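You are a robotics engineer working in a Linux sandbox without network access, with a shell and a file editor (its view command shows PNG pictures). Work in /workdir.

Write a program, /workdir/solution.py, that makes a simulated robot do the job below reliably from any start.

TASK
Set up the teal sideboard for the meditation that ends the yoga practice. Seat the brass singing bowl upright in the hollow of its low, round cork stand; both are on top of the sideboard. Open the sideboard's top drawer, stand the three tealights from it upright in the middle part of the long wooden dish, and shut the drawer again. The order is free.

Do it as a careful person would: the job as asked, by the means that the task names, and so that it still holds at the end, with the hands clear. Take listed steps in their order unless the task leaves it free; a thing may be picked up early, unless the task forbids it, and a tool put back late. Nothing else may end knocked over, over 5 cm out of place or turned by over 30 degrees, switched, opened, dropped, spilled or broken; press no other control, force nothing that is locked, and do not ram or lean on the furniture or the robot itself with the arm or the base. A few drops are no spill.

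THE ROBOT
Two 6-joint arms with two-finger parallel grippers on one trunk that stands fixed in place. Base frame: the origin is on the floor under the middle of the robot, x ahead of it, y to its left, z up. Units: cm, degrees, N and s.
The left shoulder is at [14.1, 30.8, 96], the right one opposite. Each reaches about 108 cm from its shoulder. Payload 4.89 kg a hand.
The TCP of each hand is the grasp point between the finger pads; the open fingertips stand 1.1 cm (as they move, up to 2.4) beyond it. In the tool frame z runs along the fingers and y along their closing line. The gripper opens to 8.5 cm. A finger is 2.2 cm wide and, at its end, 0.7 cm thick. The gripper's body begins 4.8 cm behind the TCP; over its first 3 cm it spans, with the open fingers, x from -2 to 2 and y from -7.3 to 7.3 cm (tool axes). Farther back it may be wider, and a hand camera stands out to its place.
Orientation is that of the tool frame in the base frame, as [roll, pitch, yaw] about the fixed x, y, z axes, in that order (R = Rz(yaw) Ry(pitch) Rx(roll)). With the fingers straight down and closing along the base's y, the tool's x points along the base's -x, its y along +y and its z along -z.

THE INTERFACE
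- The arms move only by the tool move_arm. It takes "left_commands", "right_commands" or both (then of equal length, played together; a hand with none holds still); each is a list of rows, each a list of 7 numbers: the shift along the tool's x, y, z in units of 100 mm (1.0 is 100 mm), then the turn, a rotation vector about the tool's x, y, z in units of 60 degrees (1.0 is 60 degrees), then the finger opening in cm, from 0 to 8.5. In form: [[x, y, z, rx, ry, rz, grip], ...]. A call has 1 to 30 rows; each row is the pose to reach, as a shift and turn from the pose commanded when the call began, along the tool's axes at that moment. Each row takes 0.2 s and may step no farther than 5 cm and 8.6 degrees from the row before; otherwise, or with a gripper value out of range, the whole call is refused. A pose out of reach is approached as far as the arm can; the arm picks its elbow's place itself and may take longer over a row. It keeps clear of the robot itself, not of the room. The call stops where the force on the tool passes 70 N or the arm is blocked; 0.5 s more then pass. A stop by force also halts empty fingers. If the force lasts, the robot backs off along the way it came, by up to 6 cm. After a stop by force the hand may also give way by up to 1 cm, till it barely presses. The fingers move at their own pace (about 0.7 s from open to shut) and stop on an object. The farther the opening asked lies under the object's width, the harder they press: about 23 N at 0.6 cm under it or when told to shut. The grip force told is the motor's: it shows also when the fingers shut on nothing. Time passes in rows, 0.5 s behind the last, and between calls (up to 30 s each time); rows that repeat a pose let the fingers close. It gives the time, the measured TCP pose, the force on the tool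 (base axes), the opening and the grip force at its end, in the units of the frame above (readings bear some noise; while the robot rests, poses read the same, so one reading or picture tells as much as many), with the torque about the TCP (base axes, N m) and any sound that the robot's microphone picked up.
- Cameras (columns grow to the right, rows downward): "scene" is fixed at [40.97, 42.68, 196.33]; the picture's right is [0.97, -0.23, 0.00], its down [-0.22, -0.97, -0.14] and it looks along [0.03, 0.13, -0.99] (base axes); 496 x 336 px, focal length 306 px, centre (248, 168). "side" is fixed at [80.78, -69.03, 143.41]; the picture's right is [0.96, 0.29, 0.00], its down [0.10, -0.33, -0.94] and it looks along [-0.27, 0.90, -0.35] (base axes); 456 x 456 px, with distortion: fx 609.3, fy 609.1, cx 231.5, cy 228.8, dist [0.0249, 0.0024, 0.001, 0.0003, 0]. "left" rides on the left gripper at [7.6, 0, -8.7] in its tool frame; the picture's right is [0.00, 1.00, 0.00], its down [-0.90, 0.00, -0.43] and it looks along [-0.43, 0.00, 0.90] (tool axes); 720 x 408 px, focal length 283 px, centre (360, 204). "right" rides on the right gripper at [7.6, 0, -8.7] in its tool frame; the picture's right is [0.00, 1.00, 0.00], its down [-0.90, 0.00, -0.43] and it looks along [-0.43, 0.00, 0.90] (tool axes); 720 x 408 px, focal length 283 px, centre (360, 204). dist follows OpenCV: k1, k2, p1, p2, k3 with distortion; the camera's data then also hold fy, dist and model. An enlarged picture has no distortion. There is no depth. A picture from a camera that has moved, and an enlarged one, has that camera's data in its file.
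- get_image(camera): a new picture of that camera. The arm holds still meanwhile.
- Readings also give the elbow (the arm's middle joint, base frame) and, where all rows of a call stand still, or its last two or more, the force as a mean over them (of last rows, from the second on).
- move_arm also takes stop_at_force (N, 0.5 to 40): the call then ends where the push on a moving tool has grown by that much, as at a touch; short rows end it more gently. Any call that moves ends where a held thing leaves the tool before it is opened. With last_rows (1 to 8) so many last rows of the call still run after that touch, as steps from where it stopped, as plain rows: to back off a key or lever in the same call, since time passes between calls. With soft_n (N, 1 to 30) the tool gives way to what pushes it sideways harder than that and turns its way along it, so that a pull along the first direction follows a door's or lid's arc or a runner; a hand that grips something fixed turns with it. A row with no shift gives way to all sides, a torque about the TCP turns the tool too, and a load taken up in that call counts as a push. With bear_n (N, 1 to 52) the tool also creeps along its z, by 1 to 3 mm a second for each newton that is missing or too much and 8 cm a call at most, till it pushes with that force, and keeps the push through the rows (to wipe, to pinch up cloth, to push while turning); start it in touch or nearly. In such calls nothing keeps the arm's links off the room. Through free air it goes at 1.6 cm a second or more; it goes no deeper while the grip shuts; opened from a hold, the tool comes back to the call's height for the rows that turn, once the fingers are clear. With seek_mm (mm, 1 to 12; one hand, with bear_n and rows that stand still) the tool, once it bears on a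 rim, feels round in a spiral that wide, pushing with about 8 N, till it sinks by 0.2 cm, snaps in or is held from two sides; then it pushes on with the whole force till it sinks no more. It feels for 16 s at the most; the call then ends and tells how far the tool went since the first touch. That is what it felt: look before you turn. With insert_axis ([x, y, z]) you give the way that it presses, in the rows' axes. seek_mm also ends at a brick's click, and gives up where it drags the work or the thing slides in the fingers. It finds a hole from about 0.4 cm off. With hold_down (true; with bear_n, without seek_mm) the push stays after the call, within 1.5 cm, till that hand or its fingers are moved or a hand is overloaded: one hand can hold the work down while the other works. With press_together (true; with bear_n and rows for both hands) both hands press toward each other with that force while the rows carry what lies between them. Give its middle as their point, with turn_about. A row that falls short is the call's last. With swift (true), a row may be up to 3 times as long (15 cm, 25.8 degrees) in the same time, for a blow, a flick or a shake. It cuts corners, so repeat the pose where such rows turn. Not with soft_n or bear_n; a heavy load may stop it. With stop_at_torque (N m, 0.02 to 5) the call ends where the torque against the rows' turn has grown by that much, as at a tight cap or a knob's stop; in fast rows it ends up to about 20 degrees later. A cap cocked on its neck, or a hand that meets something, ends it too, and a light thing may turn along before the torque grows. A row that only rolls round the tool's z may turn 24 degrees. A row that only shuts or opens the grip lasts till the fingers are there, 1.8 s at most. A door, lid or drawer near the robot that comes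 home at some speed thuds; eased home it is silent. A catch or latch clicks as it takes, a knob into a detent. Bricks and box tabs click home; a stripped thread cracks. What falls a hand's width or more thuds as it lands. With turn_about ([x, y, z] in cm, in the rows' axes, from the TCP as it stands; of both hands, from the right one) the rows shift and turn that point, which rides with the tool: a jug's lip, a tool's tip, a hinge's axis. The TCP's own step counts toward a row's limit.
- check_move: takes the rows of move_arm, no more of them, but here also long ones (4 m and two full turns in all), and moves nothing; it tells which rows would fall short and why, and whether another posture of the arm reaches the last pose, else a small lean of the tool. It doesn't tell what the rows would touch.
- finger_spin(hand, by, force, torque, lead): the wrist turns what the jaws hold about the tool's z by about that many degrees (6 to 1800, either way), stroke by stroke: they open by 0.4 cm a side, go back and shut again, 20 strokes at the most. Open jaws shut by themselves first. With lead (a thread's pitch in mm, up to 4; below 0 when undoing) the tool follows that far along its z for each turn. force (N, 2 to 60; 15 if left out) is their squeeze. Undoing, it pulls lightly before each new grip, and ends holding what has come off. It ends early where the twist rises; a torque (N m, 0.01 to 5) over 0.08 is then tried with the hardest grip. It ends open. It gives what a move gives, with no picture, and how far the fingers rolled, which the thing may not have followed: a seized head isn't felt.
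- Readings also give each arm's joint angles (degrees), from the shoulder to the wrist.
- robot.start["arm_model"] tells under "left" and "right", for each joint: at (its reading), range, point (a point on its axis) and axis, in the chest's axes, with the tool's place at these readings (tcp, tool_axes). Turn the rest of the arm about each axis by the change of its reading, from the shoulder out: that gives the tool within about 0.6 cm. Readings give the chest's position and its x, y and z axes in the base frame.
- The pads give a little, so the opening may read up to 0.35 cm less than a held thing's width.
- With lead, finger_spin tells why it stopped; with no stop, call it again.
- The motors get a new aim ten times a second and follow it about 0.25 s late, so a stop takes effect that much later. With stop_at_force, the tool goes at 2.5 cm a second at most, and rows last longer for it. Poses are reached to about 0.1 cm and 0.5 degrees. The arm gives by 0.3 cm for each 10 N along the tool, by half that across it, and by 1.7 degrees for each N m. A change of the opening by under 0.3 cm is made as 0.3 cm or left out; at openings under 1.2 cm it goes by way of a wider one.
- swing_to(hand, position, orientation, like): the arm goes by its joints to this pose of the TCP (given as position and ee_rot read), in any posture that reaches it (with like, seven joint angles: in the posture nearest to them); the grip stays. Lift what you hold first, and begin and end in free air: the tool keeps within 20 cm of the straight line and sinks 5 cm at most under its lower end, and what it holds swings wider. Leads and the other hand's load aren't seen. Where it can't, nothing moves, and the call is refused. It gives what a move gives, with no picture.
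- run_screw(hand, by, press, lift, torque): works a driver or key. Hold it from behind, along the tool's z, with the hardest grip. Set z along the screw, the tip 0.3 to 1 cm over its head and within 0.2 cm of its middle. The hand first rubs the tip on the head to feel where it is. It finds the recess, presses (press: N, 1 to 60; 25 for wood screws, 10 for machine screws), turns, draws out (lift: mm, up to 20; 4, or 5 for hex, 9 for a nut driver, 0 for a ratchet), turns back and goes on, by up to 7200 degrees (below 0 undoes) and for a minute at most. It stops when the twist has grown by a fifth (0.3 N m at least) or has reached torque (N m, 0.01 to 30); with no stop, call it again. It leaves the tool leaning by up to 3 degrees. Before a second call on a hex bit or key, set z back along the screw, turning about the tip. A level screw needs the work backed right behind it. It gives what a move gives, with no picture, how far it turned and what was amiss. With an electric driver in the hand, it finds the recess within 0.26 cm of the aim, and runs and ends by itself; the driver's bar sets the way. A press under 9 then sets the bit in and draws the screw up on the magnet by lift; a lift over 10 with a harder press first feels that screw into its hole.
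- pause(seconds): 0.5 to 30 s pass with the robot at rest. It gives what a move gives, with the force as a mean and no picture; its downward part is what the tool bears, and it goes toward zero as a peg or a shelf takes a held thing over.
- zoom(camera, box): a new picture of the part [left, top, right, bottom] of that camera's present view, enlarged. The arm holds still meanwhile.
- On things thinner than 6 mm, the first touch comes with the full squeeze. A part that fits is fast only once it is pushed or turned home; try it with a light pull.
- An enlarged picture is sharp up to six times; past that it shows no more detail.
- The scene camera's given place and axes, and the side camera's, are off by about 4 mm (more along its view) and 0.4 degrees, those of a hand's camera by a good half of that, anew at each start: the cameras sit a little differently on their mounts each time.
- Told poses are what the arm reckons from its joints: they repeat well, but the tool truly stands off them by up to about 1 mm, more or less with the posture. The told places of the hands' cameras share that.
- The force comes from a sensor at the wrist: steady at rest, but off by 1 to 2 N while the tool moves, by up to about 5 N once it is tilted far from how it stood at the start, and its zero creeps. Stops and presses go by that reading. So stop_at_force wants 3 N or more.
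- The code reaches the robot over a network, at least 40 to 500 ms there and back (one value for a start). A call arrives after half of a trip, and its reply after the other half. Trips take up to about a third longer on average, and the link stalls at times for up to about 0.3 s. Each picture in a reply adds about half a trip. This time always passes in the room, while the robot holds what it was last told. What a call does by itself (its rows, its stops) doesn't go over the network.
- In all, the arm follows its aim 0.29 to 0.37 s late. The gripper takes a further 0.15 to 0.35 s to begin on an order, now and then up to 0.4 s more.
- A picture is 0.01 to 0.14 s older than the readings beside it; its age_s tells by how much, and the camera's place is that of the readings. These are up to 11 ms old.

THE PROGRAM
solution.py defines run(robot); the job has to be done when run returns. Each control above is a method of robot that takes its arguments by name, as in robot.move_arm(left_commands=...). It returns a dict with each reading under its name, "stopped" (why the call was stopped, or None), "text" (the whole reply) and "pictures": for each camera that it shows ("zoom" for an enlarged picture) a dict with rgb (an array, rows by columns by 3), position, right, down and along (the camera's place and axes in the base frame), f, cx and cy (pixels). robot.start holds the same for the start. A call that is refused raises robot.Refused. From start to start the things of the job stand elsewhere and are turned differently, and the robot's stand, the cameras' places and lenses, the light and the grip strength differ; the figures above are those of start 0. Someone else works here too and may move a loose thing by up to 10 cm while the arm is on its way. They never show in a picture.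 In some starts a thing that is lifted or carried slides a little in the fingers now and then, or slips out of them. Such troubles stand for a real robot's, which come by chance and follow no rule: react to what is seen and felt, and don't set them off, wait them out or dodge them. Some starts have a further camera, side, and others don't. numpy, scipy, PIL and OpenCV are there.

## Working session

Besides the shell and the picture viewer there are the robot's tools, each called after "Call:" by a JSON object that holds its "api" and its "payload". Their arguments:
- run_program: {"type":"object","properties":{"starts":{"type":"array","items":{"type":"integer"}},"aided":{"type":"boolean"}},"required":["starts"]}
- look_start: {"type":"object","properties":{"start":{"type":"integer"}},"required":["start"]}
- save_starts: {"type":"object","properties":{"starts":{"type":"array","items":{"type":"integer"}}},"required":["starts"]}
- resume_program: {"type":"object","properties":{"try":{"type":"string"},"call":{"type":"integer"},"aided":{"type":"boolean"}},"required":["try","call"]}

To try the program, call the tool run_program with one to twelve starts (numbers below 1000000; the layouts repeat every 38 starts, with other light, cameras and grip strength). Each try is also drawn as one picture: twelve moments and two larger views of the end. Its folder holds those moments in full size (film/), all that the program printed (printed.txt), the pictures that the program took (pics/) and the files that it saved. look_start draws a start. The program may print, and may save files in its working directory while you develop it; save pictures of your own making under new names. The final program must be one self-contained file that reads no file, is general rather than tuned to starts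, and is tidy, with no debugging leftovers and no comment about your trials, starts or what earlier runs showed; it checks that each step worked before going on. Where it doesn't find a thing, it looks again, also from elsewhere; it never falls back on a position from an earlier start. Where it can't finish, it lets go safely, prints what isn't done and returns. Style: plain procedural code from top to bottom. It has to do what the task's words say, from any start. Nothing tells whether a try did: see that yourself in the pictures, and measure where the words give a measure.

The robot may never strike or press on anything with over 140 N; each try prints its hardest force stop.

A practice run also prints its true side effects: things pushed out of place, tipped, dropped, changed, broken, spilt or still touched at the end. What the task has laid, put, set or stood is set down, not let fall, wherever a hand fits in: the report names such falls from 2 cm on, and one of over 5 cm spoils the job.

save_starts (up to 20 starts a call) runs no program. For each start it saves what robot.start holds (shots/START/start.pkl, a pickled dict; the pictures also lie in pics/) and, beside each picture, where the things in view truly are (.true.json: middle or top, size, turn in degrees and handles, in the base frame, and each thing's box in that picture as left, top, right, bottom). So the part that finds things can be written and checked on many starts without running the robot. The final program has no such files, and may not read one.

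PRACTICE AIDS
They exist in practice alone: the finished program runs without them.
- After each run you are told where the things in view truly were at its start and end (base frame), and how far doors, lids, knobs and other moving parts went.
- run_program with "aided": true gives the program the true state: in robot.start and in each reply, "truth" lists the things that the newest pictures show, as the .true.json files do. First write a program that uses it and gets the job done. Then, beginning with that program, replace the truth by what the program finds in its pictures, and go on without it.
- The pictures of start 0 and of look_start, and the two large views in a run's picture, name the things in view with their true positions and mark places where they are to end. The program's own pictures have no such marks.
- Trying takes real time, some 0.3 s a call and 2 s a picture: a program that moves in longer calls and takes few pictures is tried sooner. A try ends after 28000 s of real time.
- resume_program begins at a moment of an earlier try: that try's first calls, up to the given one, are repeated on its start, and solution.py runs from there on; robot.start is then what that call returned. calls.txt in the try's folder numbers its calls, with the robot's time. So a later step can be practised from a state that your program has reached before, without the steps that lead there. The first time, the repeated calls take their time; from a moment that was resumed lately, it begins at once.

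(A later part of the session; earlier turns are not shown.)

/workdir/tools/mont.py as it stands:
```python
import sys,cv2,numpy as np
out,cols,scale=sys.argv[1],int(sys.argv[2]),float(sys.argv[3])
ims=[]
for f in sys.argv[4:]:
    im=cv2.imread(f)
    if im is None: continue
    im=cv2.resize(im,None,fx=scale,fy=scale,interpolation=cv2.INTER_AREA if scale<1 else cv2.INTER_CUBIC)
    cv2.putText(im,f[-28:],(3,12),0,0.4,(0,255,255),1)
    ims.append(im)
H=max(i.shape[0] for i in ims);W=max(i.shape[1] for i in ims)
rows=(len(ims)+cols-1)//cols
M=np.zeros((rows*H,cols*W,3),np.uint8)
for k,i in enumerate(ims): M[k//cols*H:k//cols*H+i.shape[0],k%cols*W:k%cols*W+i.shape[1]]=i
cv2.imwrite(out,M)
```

View /workdir/view/m.png

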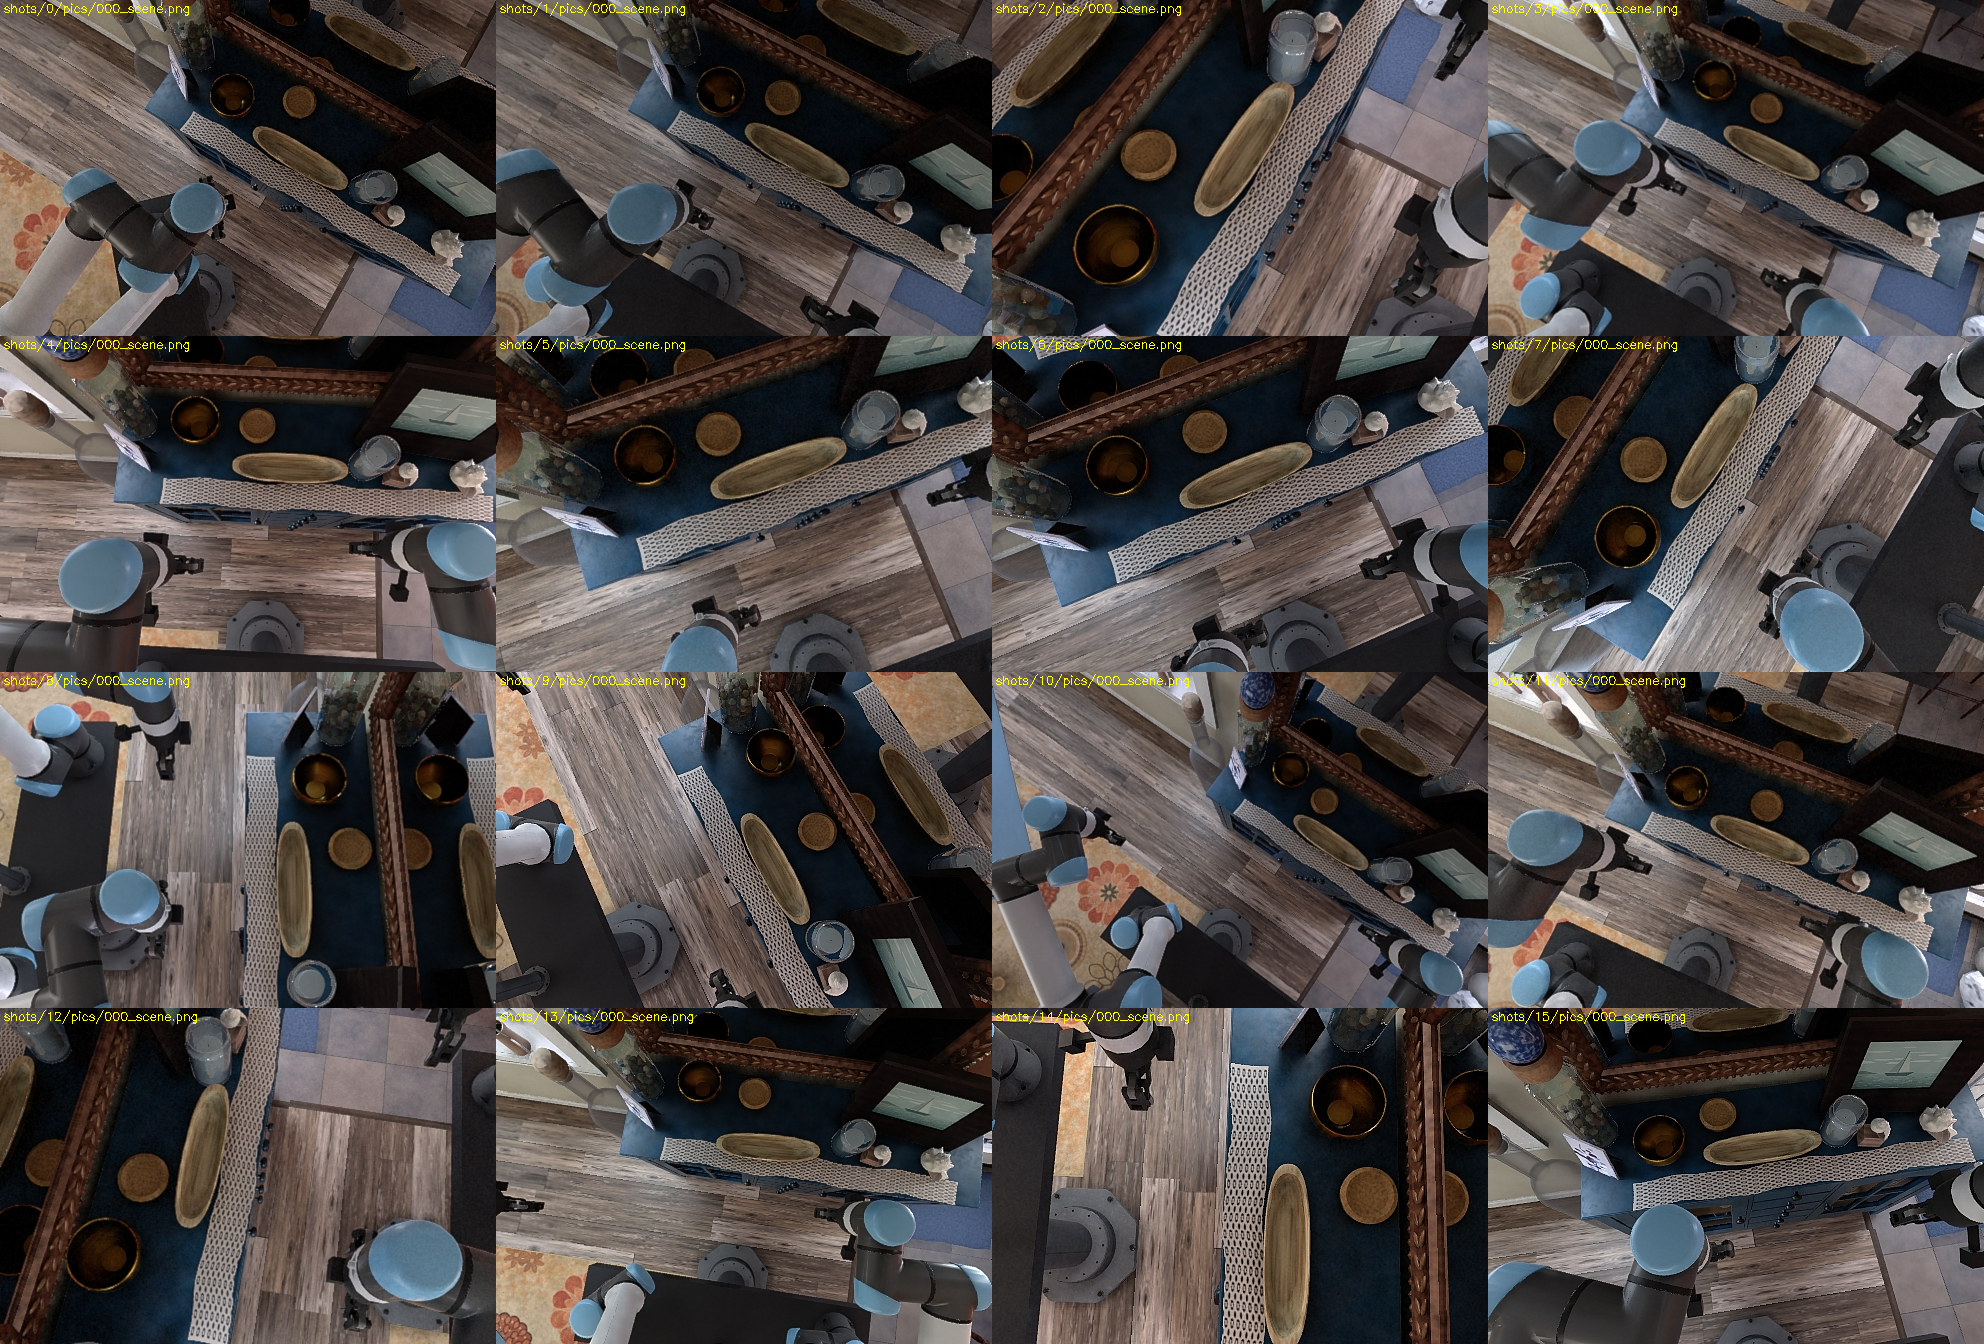

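```bash
cd /workdir; python3 tools/mont.py view/m.png 3 1.3 $(for i in 18 35 21 28 33 31; do echo shots/$i/pics/000_scene.png; done); python3 tools/mont.py view/m2.png 4 1 $(for i in 1 2 3 10 18 35 31 17; do echo shots/$i/pics/000_side.png; done)
```

```text
(no output)
```

View /workdir/view/m.png

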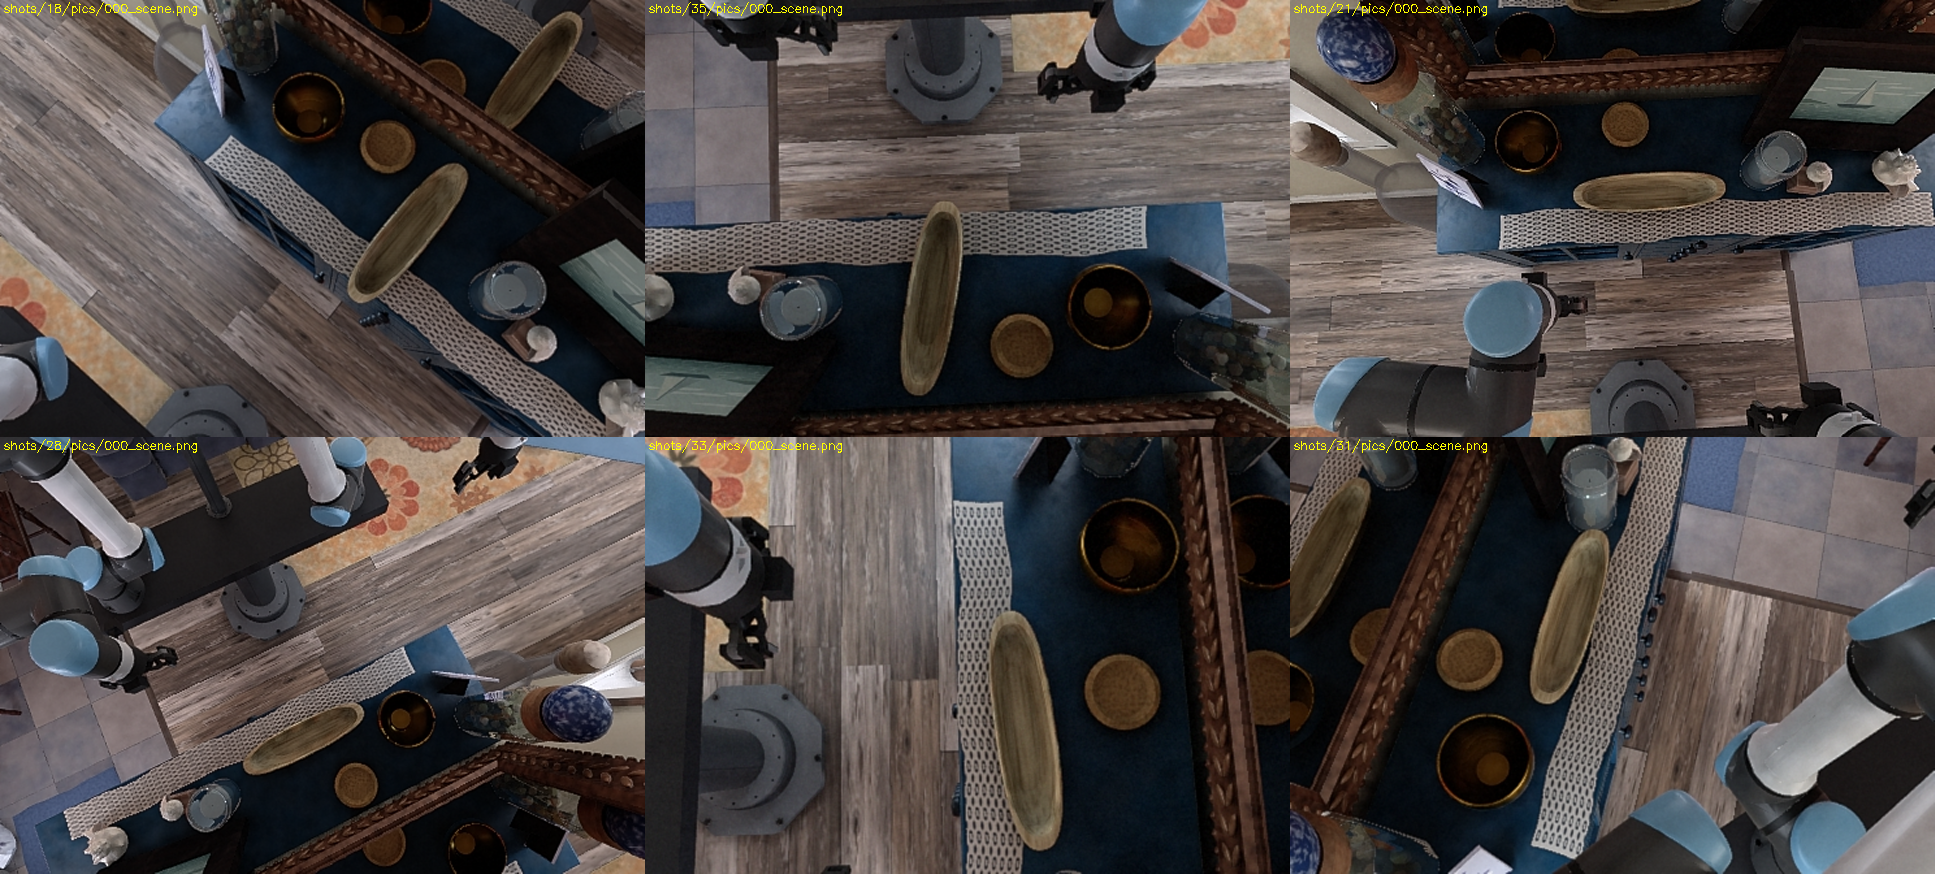

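View /workdir/view/m2.png

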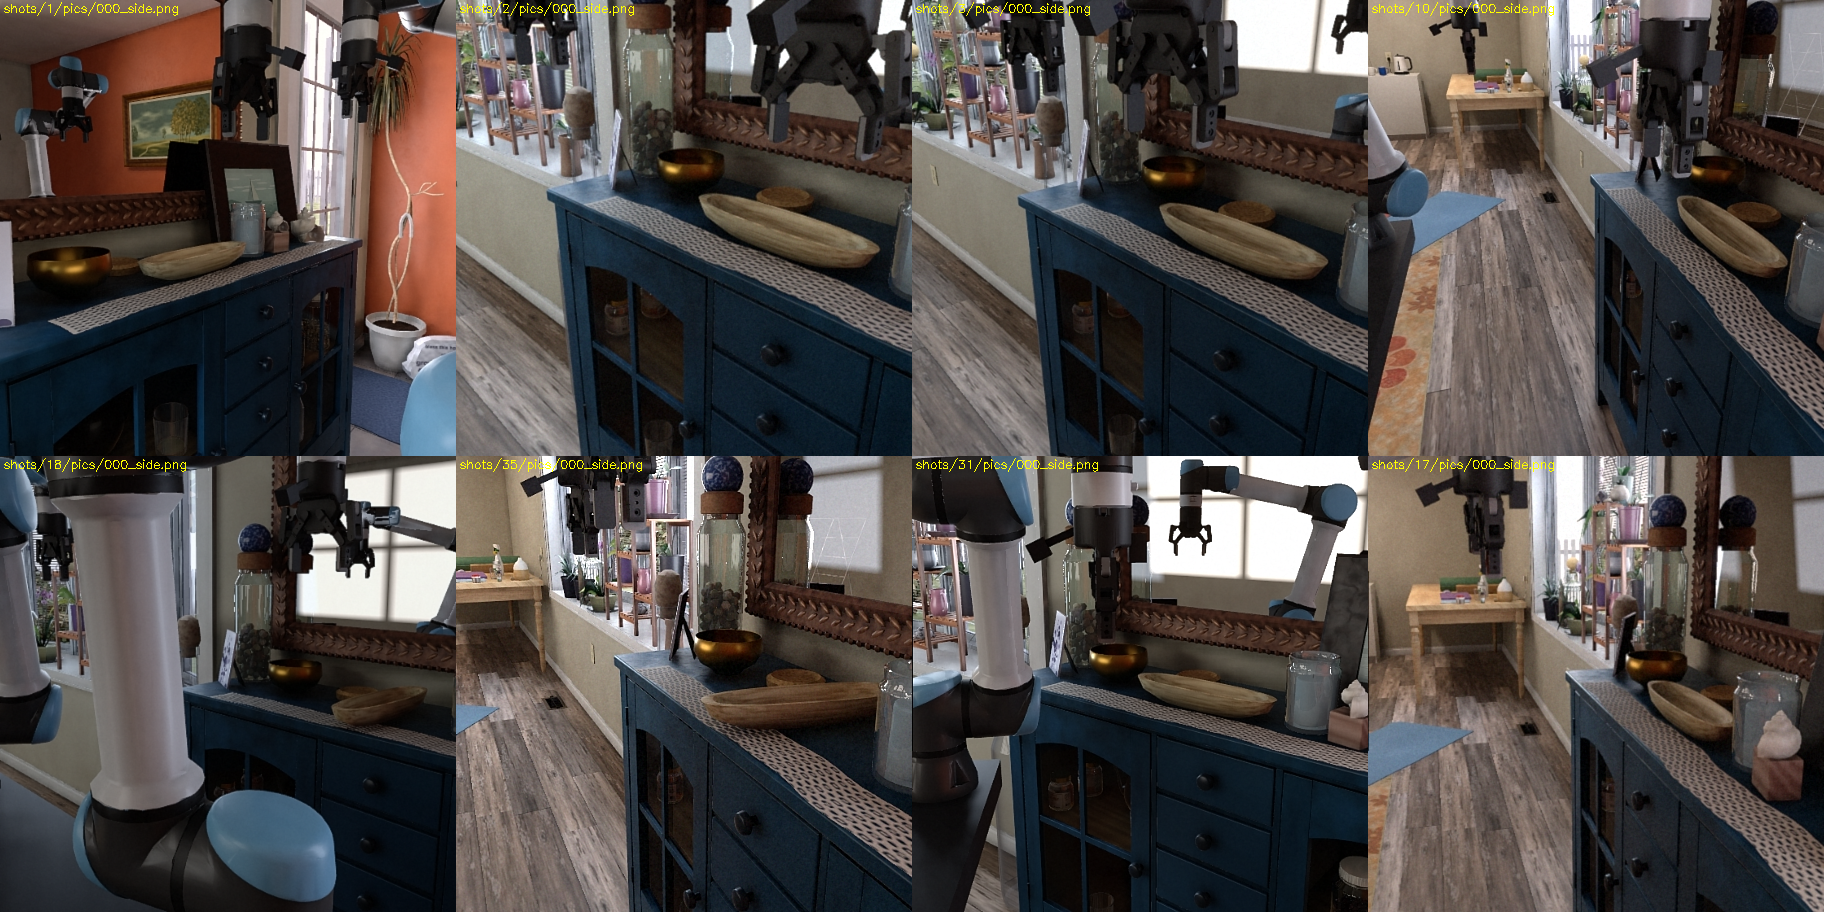

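```bash
cd /workdir; cat > tools/lib0.py <<'E'
import numpy as np, cv2, pickle, time
from scipy.spatial.transform import Rotation as Rot

S = {}
def Rof(rpy): return Rot.from_euler('xyz', rpy, degrees=True).as_matrix()
def note(r):
    S['last'] = r
    for t in r.get('truth', []) or []:
        S.setdefault('T', {})[t['name']] = t
    return r
def meas(hand):
    r = S['last']
    return np.array(r[hand+'_position'], float), Rof(r[hand+'_ee_rot'])
def init(robot):
    S['robot'] = robot
    note(robot.start)
    for h in ('left','right'):
        S[h] = meas(h); S[h+'g'] = robot.start[h+'_width'] if robot.start[h+'_width']<8.5 else 8.5
def toolR(yaw, tilt=0.0, spin=0.0):
    return (Rot.from_euler('z', yaw, degrees=True)*Rot.from_euler('y', -tilt, degrees=True)).as_matrix() @ np.diag([-1.,1,-1]) @ Rot.from_euler('z', spin, degrees=True).as_matrix()
def go(hand, p=None, R=None, g=None, step=4.0, turn=7.0, hold=0, verbose=True, **kw):
    p0, R0 = S[hand]
    p = p0 if p is None else np.array(p, float); R = R0 if R is None else R
    g = S[hand+'g'] if g is None else g
    d = R0.T @ (p-p0); rv = Rot.from_matrix(R0.T @ R).as_rotvec(degrees=True)
    n = int(max(1, np.ceil(np.linalg.norm(d)/step), np.ceil(np.linalg.norm(rv)/turn)))
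    if n+hold > 30:
        go(hand, (p0+p)/2, R0 @ Rot.from_rotvec(rv/2, degrees=True).as_matrix(), g, step, turn, 0, verbose, **kw)
        return go(hand, p, R, g, step, turn, hold, verbose, **kw)
    rows = [list(d*k/n/10)+list(rv*k/n/60)+[g] for k in list(range(1, n+1))+[n]*hold]
    rows = [[float(x) for x in r] for r in rows]
    t0=time.time()
    r = note(S['robot'].move_arm(**{hand+'_commands': rows}, **kw))
    S[hand+'g'] = g
    pm, Rm = meas(hand)
    e = np.linalg.norm(pm-p)
    if r['stopped'] or e > 1.0 or 'soft_n' in kw or 'bear_n' in kw: S[hand] = (pm, Rm)
    else: S[hand] = (p, R)
    if verbose: print(f"t{r['t']} {hand} to {np.round(p,2)} err {np.round(pm-p,2)} ang {np.round(Rot.from_matrix(Rm@R.T).as_rotvec(degrees=True),1)} F {r[hand+'_ft_force']} M {r[hand+'_moment']} w {r[hand+'_width']} f {r[hand+'_finger_force']} stop {r['stopped']} pics {list(r.get('pictures',{}))}")
    return r
def pic(cam):
    r = S['robot'].get_image(camera=cam)
    for t in r.get('truth', []) or []: S.setdefault('T', {})[t['name']] = t
    return r['pictures'][cam]
def frame():
    dr = S['T']['top drawer of the sideboard']
    ax = -np.array(dr['axis'], float); ax /= np.linalg.norm(ax)
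    k = np.array(dr['handles'][0], float)
    return k, ax, np.array([-ax[1], ax[0], 0]), np.degrees(np.arctan2(ax[1], ax[0]))
E
cat tools/lib0.py > solution.py; cat >> solution.py <<'E'

def run(robot):
    init(robot)
    k, u, v, yaw = frame()
    Z = np.array([0,0,1.])
    b = np.array(S['T']['singing bowl']['centre']); 
    r = go('left', b - 8*u + 16*Z, toolR(yaw, 10))
    print(r['text']); print([x for x in r])
    p = pic('left')
    r = robot.zoom(camera='left', box=[240,100,480,300]); print(r['text'], {a:(b if a!='rgb' else b.shape) for a,b in r['pictures']['zoom'].items()})
    go('left', b - 22*u + 5*Z, toolR(yaw, 70)); pic('left')
    go('left', b - 22*u + 25*Z, toolR(yaw, 10))
    s = np.array(S['T']['bowl ring']['top'])
    go('left', s - 8*u + 16*Z, toolR(yaw, 10)); pic('left')
    go('left', b - 22*u + 25*Z, toolR(yaw, 10))
    go('right', k - 16*u + 25*Z, toolR(yaw, 50)); pic('right')
    go('right', k - 12*u + 4*Z, toolR(yaw, 70)); pic('right')
    R = toolR(yaw, 55)
    go('right', k - 6*R[:,2], R, g=6); pic('right')
    go('right', k - 0.3*u, R, stop_at_force=6); pic('right')
    go('right', g=0); pic('right')
    r = go('right', k - 24.3*u, step=2, soft_n=4, stop_at_force=30); print(r['text'])
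    go('right', g=6)
    go('right', S['right'][0]-6*R[:,2])
    go('right', S['right'][0]+20*Z, g=8.5)
    go('right', k - 12*u + 20*Z, toolR(yaw, -10)); pic('right'); pic('scene')
    for t in S['T'].values(): print(t)
E
```

```text
(no output)
```

Call:
{"api": "run_program", "payload": {"starts": [1], "aided": true}}

```text
start 1: the program ran to its end; ended at 48 s after 26 calls; force stops 0; side effects: none; picture: runs/003_start1/film.png
truly, at the start (base frame, cm): singing bowl middle [79.0, 26.0, 94.7], turned -90.0 degrees; bowl ring top [88.8, 8.2, 91.3], turned 111.0 degrees; top drawer of the sideboard middle [73.1, -15.0, 78.3], slid to 0.0 (shut 0.0, open 24.0); long dish top [73.2, -4.5, 91.3], turned -90.0 degrees; lace runner middle [64.8, -17.3, 90.5], its own corners [[60.4, 36.9, 90.6], [59.9, -71.0, 90.6], [68.4, -71.5, 90.6], [68.8, 36.5, 90.6]], 100% lying open; long wooden dish middle [73.2, -4.5, 93.0], turned -90.0 degrees
truly, at the end (base frame, cm): singing bowl middle [79.0, 26.0, 94.7], turned -90.0 degrees; bowl ring top [88.8, 8.2, 91.3], turned 111.0 degrees; top drawer of the sideboard middle [56.9, -15.0, 78.3], slid to 16.23 (shut 0.0, open 24.0); tealight middle [54.4, -5.0, 75.3], turned 141.0 degrees; long dish top [73.2, -4.5, 91.3], turned -90.0 degrees; tealight middle [51.9, -13.5, 75.3], turned 176.0 degrees; tealight middle [51.9, -24.6, 75.3], turned 71.0 degrees; lace runner middle [64.8, -17.3, 90.5], its own corners [[60.4, 36.9, 90.6], [59.9, -71.0, 90.6], [68.4, -71.5, 90.6], [68.8, 36.5, 90.6]], 100% lying open; long wooden dish middle [73.2, -4.5, 93.0], turned -90.0 degrees; candle glass middle [76.2, -29.2, 98.0], turned -90.0 degrees; pale blue candle middle [76.2, -29.2, 96.6],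 turned -90.0 degrees; ink flower tile middle [76.6, 44.5, 98.7], turned -122.0 degrees; round white shell middle [72.0, -39.8, 99.9], turned -165.0 degrees; small wooden plinth middle [72.5, -39.2, 93.6], turned -100.0 degrees; tall glass jar middle [87.5, 46.0, 107.7], turned -90.0 degrees; second drawer of the sideboard middle [73.1, -15.0, 64.6], slid to 0.0 (shut 0.0, open 24.0)
truly, parts that move: top drawer of the sideboard slides from 0 (shut) to 240 (open) mm: 0 at the start, 0 to 162.3 on the way, 162.3 at the end; second drawer of the sideboard slides from 0 (shut) to 240 (open) mm: 0 at the start, 0 to 0 on the way, 0 at the end; middle drawer of the sideboard slides from 0 (shut) to 240 (open) mm: 0 at the start, 0 to 0 on the way, 0 at the end
ish', 'top': [73.2, -4.5, 91.3], 'size': [17.4, 4.4], 'yaw': -90.0}
{'name': 'lace runner', 'centre': [64.8, -17.3, 90.5], 'corners': [[68.4, -71.5, 90.6], [68.8, 36.5, 90.6], [60.4, 36.9, 90.6], [59.9, -71.0, 90.6]], 'top_z': 90.6, 'own_corners': [[60.4, 36.9, 90.6], [59.9, -71.0, 90.6], [68.4, -71.5, 90.6], [68.8, 36.5, 90.6]], 'lies_open': 1.0}
{'name': 'long wooden dish', 'centre': [73.2, -4.5, 93.0], 'size': [36.3, 9.1, 5.1], 'yaw': -90.0, 'tilt': 0, 'foot_top_z': [90.5, 95.6]}
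{'name': 'ink flower tile', 'centre': [76.6, 44.5, 98.7], 'size': [12.5, 6.4, 16.4], 'yaw': -122.0, 'tilt': 0, 'foot_top_z': [90.5, 106.9]}
{'name': 'tall glass jar', 'centre': [87.5, 46.0, 107.7], 'size': [12.2, 11.6, 34.5], 'yaw': -90.0, 'tilt': 0, 'foot_top_z': [90.5, 125.0]}
{'name': 'cork bowl stand', 'centre': [88.8, 8.2, 91.5], 'size': [12.0, 12.0, 2.0], 'yaw': 111.0, 'tilt': 0, 'foot_top_z': [90.5, 92.5]}
{'name': 'cork lid', 'centre': [87.5, 46.0, 126.6], 'size': [10.6, 10.6, 5.7], 'yaw': -90.0, 'tilt': 0, 'foot_top_z': [123.8, 129.5]}
{'name': 'candle glass', 'centre': [76.2, -29.2, 98.0], 'size': [10.8, 10.3, 15.1], 'yaw': -90.0, 'tilt': 0, 'foot_top_z': [90.5, 105.6]}
{'name': 'pale blue candle', 'centre': [76.2, -29.2, 96.6], 'size': [6.6, 6.6, 10.3], 'yaw': -90.0, 'tilt': 0, 'foot_top_z': [91.5, 101.8]}
{'name': 'round white shell', 'centre': [72.0, -39.8, 99.9], 'size': [6.9, 5.7, 6.4], 'yaw': -165.0, 'tilt': 0, 'foot_top_z': [96.7, 103.1]}
{'name': 'small wooden plinth', 'centre': [72.5, -39.2, 93.6], 'size': [7.0, 5.0, 6.2], 'yaw': -100.0, 'tilt': 0, 'foot_top_z': [90.5, 96.7]}
{'name': 'second drawer of the sideboard', 'centre': [73.1, -15.0, 64.6], 'handles': [[59.2, -15.0, 66.3]], 'moves': 'slides', 'axis': [-1.0, 0.0, 0.0], 'now': 0.0, 'shut_open': [0.0, 24.0]}
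{'name': 'lid', 'centre': [69.9, -44.5, 66.2], 'size': [8.1, 8.0, 1.8], 'yaw': -90.0, 'tilt': 0, 'foot_top_z': [65.3, 67.1]}
{'name': 'middle drawer of the sideboard', 'centre': [73.1, -15.0, 50.7], 'handles': [[59.2, -15.0, 52.4]], 'moves': 'slides', 'axis': [-1.0, 0.0, 0.0], 'now': 0.0, 'shut_open': [0.0, 24.0]}
{'name': 'tumbler', 'centre': [69.5, 9.0, 56.6], 'size': [8.0, 7.8, 9.2], 'yaw': -90.0, 'tilt': 0, 'foot_top_z': [52.0, 61.2]}
{'name': 'jar of beans', 'centre': [69.9, -44.5, 59.4], 'size': [10.0, 10.0, 14.8], 'yaw': -90.0, 'tilt': 0, 'foot_top_z': [52.0, 66.8]}
{'name': 'tealight', 'centre': [51.9, -24.6, 75.3], 'size': [3.8, 3.8, 1.7], 'yaw': 71.0, 'tilt': 0, 'foot_top_z': [74.4, 76.1]}
```

```bash
cd /workdir; ls runs/003_start1 runs/003_start1/pics; cut -c1-330 runs/003_start1/printed.txt | grep -v "^{'name" | head -90; cat runs/003_start1/calls.txt | cut -c1-150 | head -8
```

```text
runs/003_start1:
calls.txt
film
film.png
pics
printed.txt
solution.py

runs/003_start1/pics:
000_left.json
000_left.png
000_right.json
000_right.png
000_scene.json
000_scene.png
000_side.json
000_side.png
002_left.json
002_left.png
003_zoom.json
003_zoom.png
006_left.json
006_left.png
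010_left.json
010_left.png
014_right.json
014_right.png
016_right.json
016_right.png
018_right.json
018_right.png
021_right.json
021_right.png
024_right.json
024_right.png
032_right.json
032_right.png
033_scene.json
033_scene.png
t2.4 left to [ 71.   26.  110.7] err [ 0.08  0.08 -0.02] ang [ 0.   0.  -0.1] F [-0.2, -0.7, -1.0] M [0.11, -0.04, 0.02] w 8.51 f 0.1 stop None pics []
t: 2.4
left_position: [71.08, 26.08, 110.68]
left_ee_rot: [180.0, 10.0, 179.9]
left_ft_force: [-0.2, -0.7, -1.0]
left_moment: [0.11, -0.04, 0.02]
left_width: 8.51
left_finger_force: 0.1
left_joint angles: [2.4, 17.3, 0.0, 78.3, 105.5, 90.4, 2.2]
left_elbow: [18.61, 40.79, 136.57]
right_position: [41.91, -22.18, 127.29]
right_ee_rot: [-180.0, 0.0, 179.9]
right_ft_force: [0.3, 0.4, 0.2]
right_moment: [-0.06, 0.03, -0.02]
right_width: 8.51
right_finger_force: 0.0
right_joint angles: [9.9, -10.7, 0.0, 80.2, 69.5, 90.0, 9.9]
right_elbow: [-1.9, -42.7, 137.8]
left joints allow a turn about the tool's z of: [170.0, -170.0]
chest position: [-0.0, -0.0, 96.0]
chest axes: [[1.0, 0.0, 0.0], [0.0, 1.0, 0.0001], [0.0, -0.0001, 1.0]]
['stopped', 'text', 't', 'left_position', 'left_ee_rot', 'left_ft_force', 'left_moment', 'left_width', 'left_finger_force', 'left_joint angles', 'left_elbow', 'right_position', 'right_ee_rot', 'right_ft_force', 'right_moment', 'right_width', 'right_finger_force', 'right_joint angles', 'right_elbow', "left joints allow a turn abo
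2.04 times; it has an f, cx and cy of its own {'position': array([ 62.08,  26.04, 117.87]), 'right': array([3.6e-03, 1.0e+00, 8.0e-04]), 'down': array([ 0.8129, -0.0033,  0.5824]), 'along': array([ 0.5824, -0.0014, -0.8129]), 'f': 577.2, 'cx': 360.0, 'cy': 212.2, 'age_s': 0.031, 'rgb': (408, 720, 3)}
t6.0 left to [57.  26.  99.7] err [-0.04  0.02 -0.02] ang [ 0.   0.1 -0. ] F [0.5, -3.6, 0.0] M [0.31, 0.08, 0.51] w 8.51 f 0.1 stop None pics []
t9.2 left to [ 57.   26.  119.7] err [-0.06  0.03  0.01] ang [-0.  -0.2  0. ] F [0.2, -0.9, -0.8] M [0.15, 0.04, 0.01] w 8.51 f 0.1 stop None pics []
t11.9 left to [ 80.8   8.2 107.3] err [0.01 0.07 0.  ] ang [0.1 0.  0. ] F [0.3, -0.8, -0.2] M [0.13, 0.07, 0.01] w 8.51 f 0.0 stop None pics []
t15.2 left to [ 57.   26.  119.7] err [-0.08  0.03 -0.08] ang [-0.1 -0.3 -0. ] F [0.9, -1.3, -0.4] M [0.23, 0.13, 0.03] w 8.51 f 0.0 stop None pics []
t17.8 right to [ 43.2 -15.  105. ] err [ 0.06  0.03 -0.01] ang [-0.1 -0.  -0.1] F [-0.2, 0.5, -0.5] M [-0.01, -0.09, -0.08] w 8.51 f 0.0 stop None pics []
t20.5 right to [ 47.2 -15.   84. ] err [ 0.04  0.   -0.01] ang [-0.2 -0.   0. ] F [0.0, 0.8, -0.3] M [0.01, -0.06, -0.12] w 8.51 f 0.0 stop None pics []
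t22.6 right to [ 54.29 -15.    83.44] err [0.05 0.03 0.02] ang [-0.2 -0.2  0.2] F [0.2, 1.5, -0.4] M [-0.08, -0.05, -0.19] w 6.04 f 0.0 stop None pics []
t26.3 right to [ 58.9 -15.   80. ] err [ 0.08 -0.01 -0.01] ang [-0.2 -0.1  0.2] F [-0.9, 0.5, -0.2] M [0.0, -0.1, -0.07] w 6.0 f 0.0 stop None pics []
t29.1 right to [ 58.9 -15.   80. ] err [-0.01 -0.02  0.  ] ang [-0.2 -0.1 -0. ] F [-3.3, -1.0, -0.5] M [-0.07, -0.08, 0.07] w 3.69 f 41.5 stop None pics []
t37.7 right to [ 34.9 -15.   80. ] err [ 7.67 -0.03  0.03] ang [-0.2 -0.2 -0. ] F [2.1, -1.3, 4.3] M [0.08, -0.08, 0.39] w 3.69 f 41.7 stop None pics []
t: 37.7
left_position: [57.0, 26.01, 119.67]
left_ee_rot: [-180.0, 10.2, 180.0]
left_ft_force: [0.6, -0.8, 0.0]
left_moment: [0.14, 0.11, 0.01]
left_width: 8.51
left_finger_force: 0.2
left_joint angles: [3.1, -1.9, 0.0, 87.1, 95.4, 90.6, 3.1]
left_elbow: [4.6, 41.4, 138.5]
right_position: [42.57, -15.03, 80.03]
right_ee_rot: [-179.7, 55.2, -179.8]
right_ft_force: [2.1, -1.3, 4.3]
right_moment: [0.08, -0.08, 0.39]
right_width: 3.69
right_finger_force: 41.7
right_joint angles: [33.4, 48.4, 0.0, 145.4, 244.0, 117.1, 20.5]
right_elbow: [32.2, -23.89, 124.21]
right hand out of reach, approached as far as the arm can: row 9 (row 9: the arm would meet the robot's body; short by 1.6 cm and 0.0 degrees)
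right joints allow a turn about the tool's z of: [150.0, -190.0]
chest position: [-0.0, 0.01, 96.0]
chest axes: [[1.0, 0.0, 0.0], [0.0, 1.0, 0.0], [0.0, 0.0, 1.0]]
t40.3 right to [ 42.57 -15.03  80.03] err [-0.01  0.   -0.01] ang [-0.1 -0.  -0.1] F [0.2, 0.9, -0.5] M [-0.03, -0.06, -0.13] w 6.0 f 0.2 stop None pics []
t41.6 right to [ 37.66 -15.03  83.47] err [-0.07  0.03 -0.07] ang [ 0.  -0.1 -0. ] F [0.2, 0.4, -1.1] M [0.02, -0.14, -0.09] w 6.0 f 0.3 stop None pics []
t43.5 right to [ 37.66 -15.03 103.47] err [ 0.04 -0.09  0.04] ang [ 0.4  0.2 -0. ] F [-0.2, 0.8, -1.5] M [-0.02, -0.22, -0.12] w 8.51 f 0.1 stop None pics []
t46.5 right to [ 47.2 -15.  100. ] err [-0.01 -0.06 -0.07] ang [ 0.3  0.2 -0.1] F [-0.2, 0.0, 1.1] M [-0.06, -0.06, -0.01] w 8.51 f 0.1 stop None pics []
1 2.4 s move_arm
2 2.7 s get_image
3 3.2 s zoom
4 6.0 s move_arm
5 6.3 s get_image
6 9.2 s move_arm
7 11.9 s move_arm
8 12.3 s get_image
```

View /workdir/runs/003_start1/film.png

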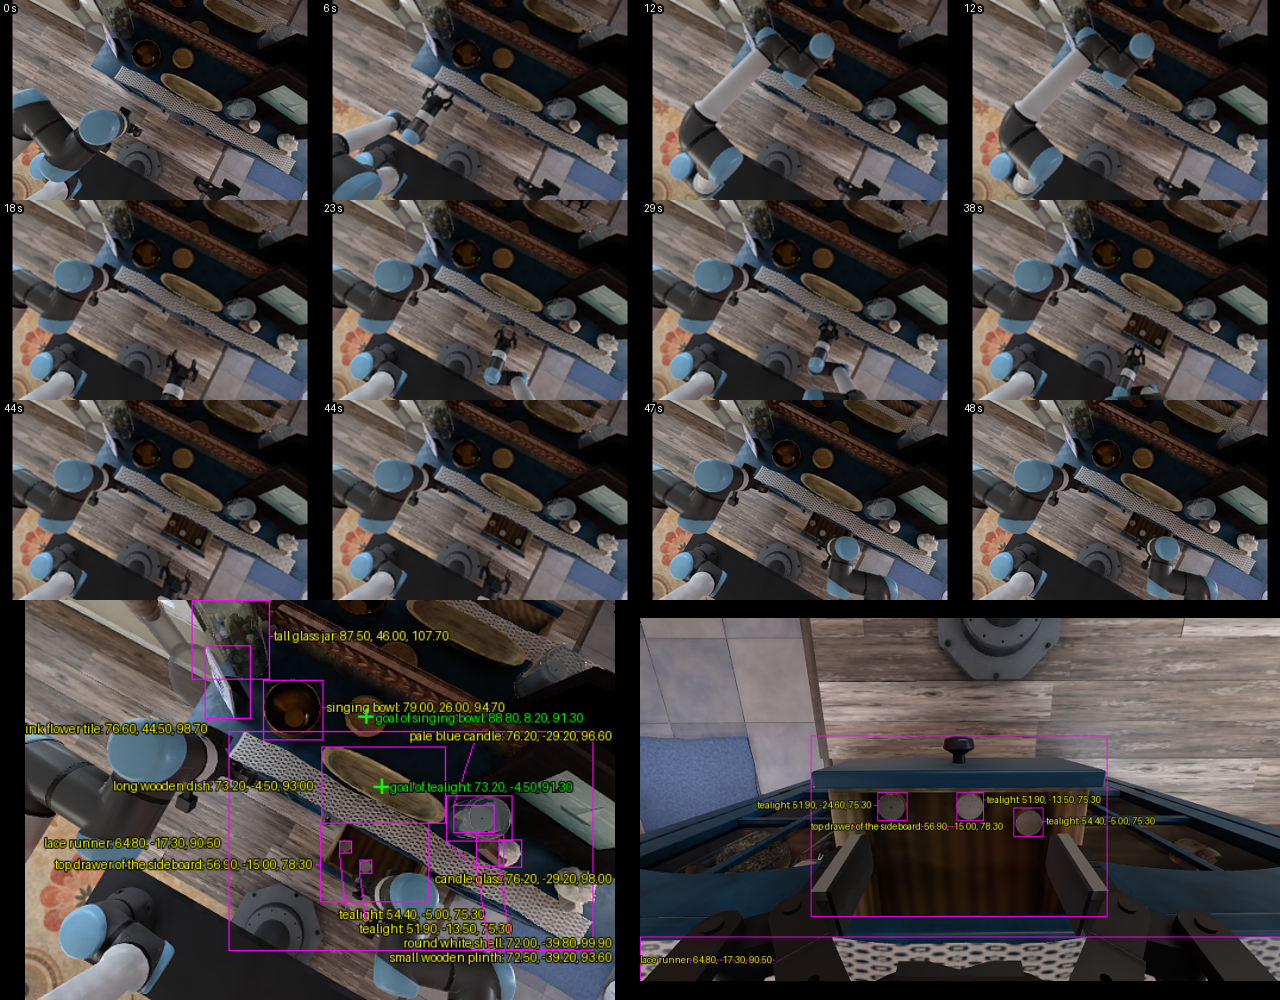

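```bash
cd /workdir; R=runs/003_start1/pics; python3 tools/mont.py view/m.png 2 1.25 $R/002_left.png $R/006_left.png $R/010_left.png $R/014_right.png $R/016_right.png $R/018_right.png $R/024_right.png $R/032_right.png
```

```text
(no output)
```

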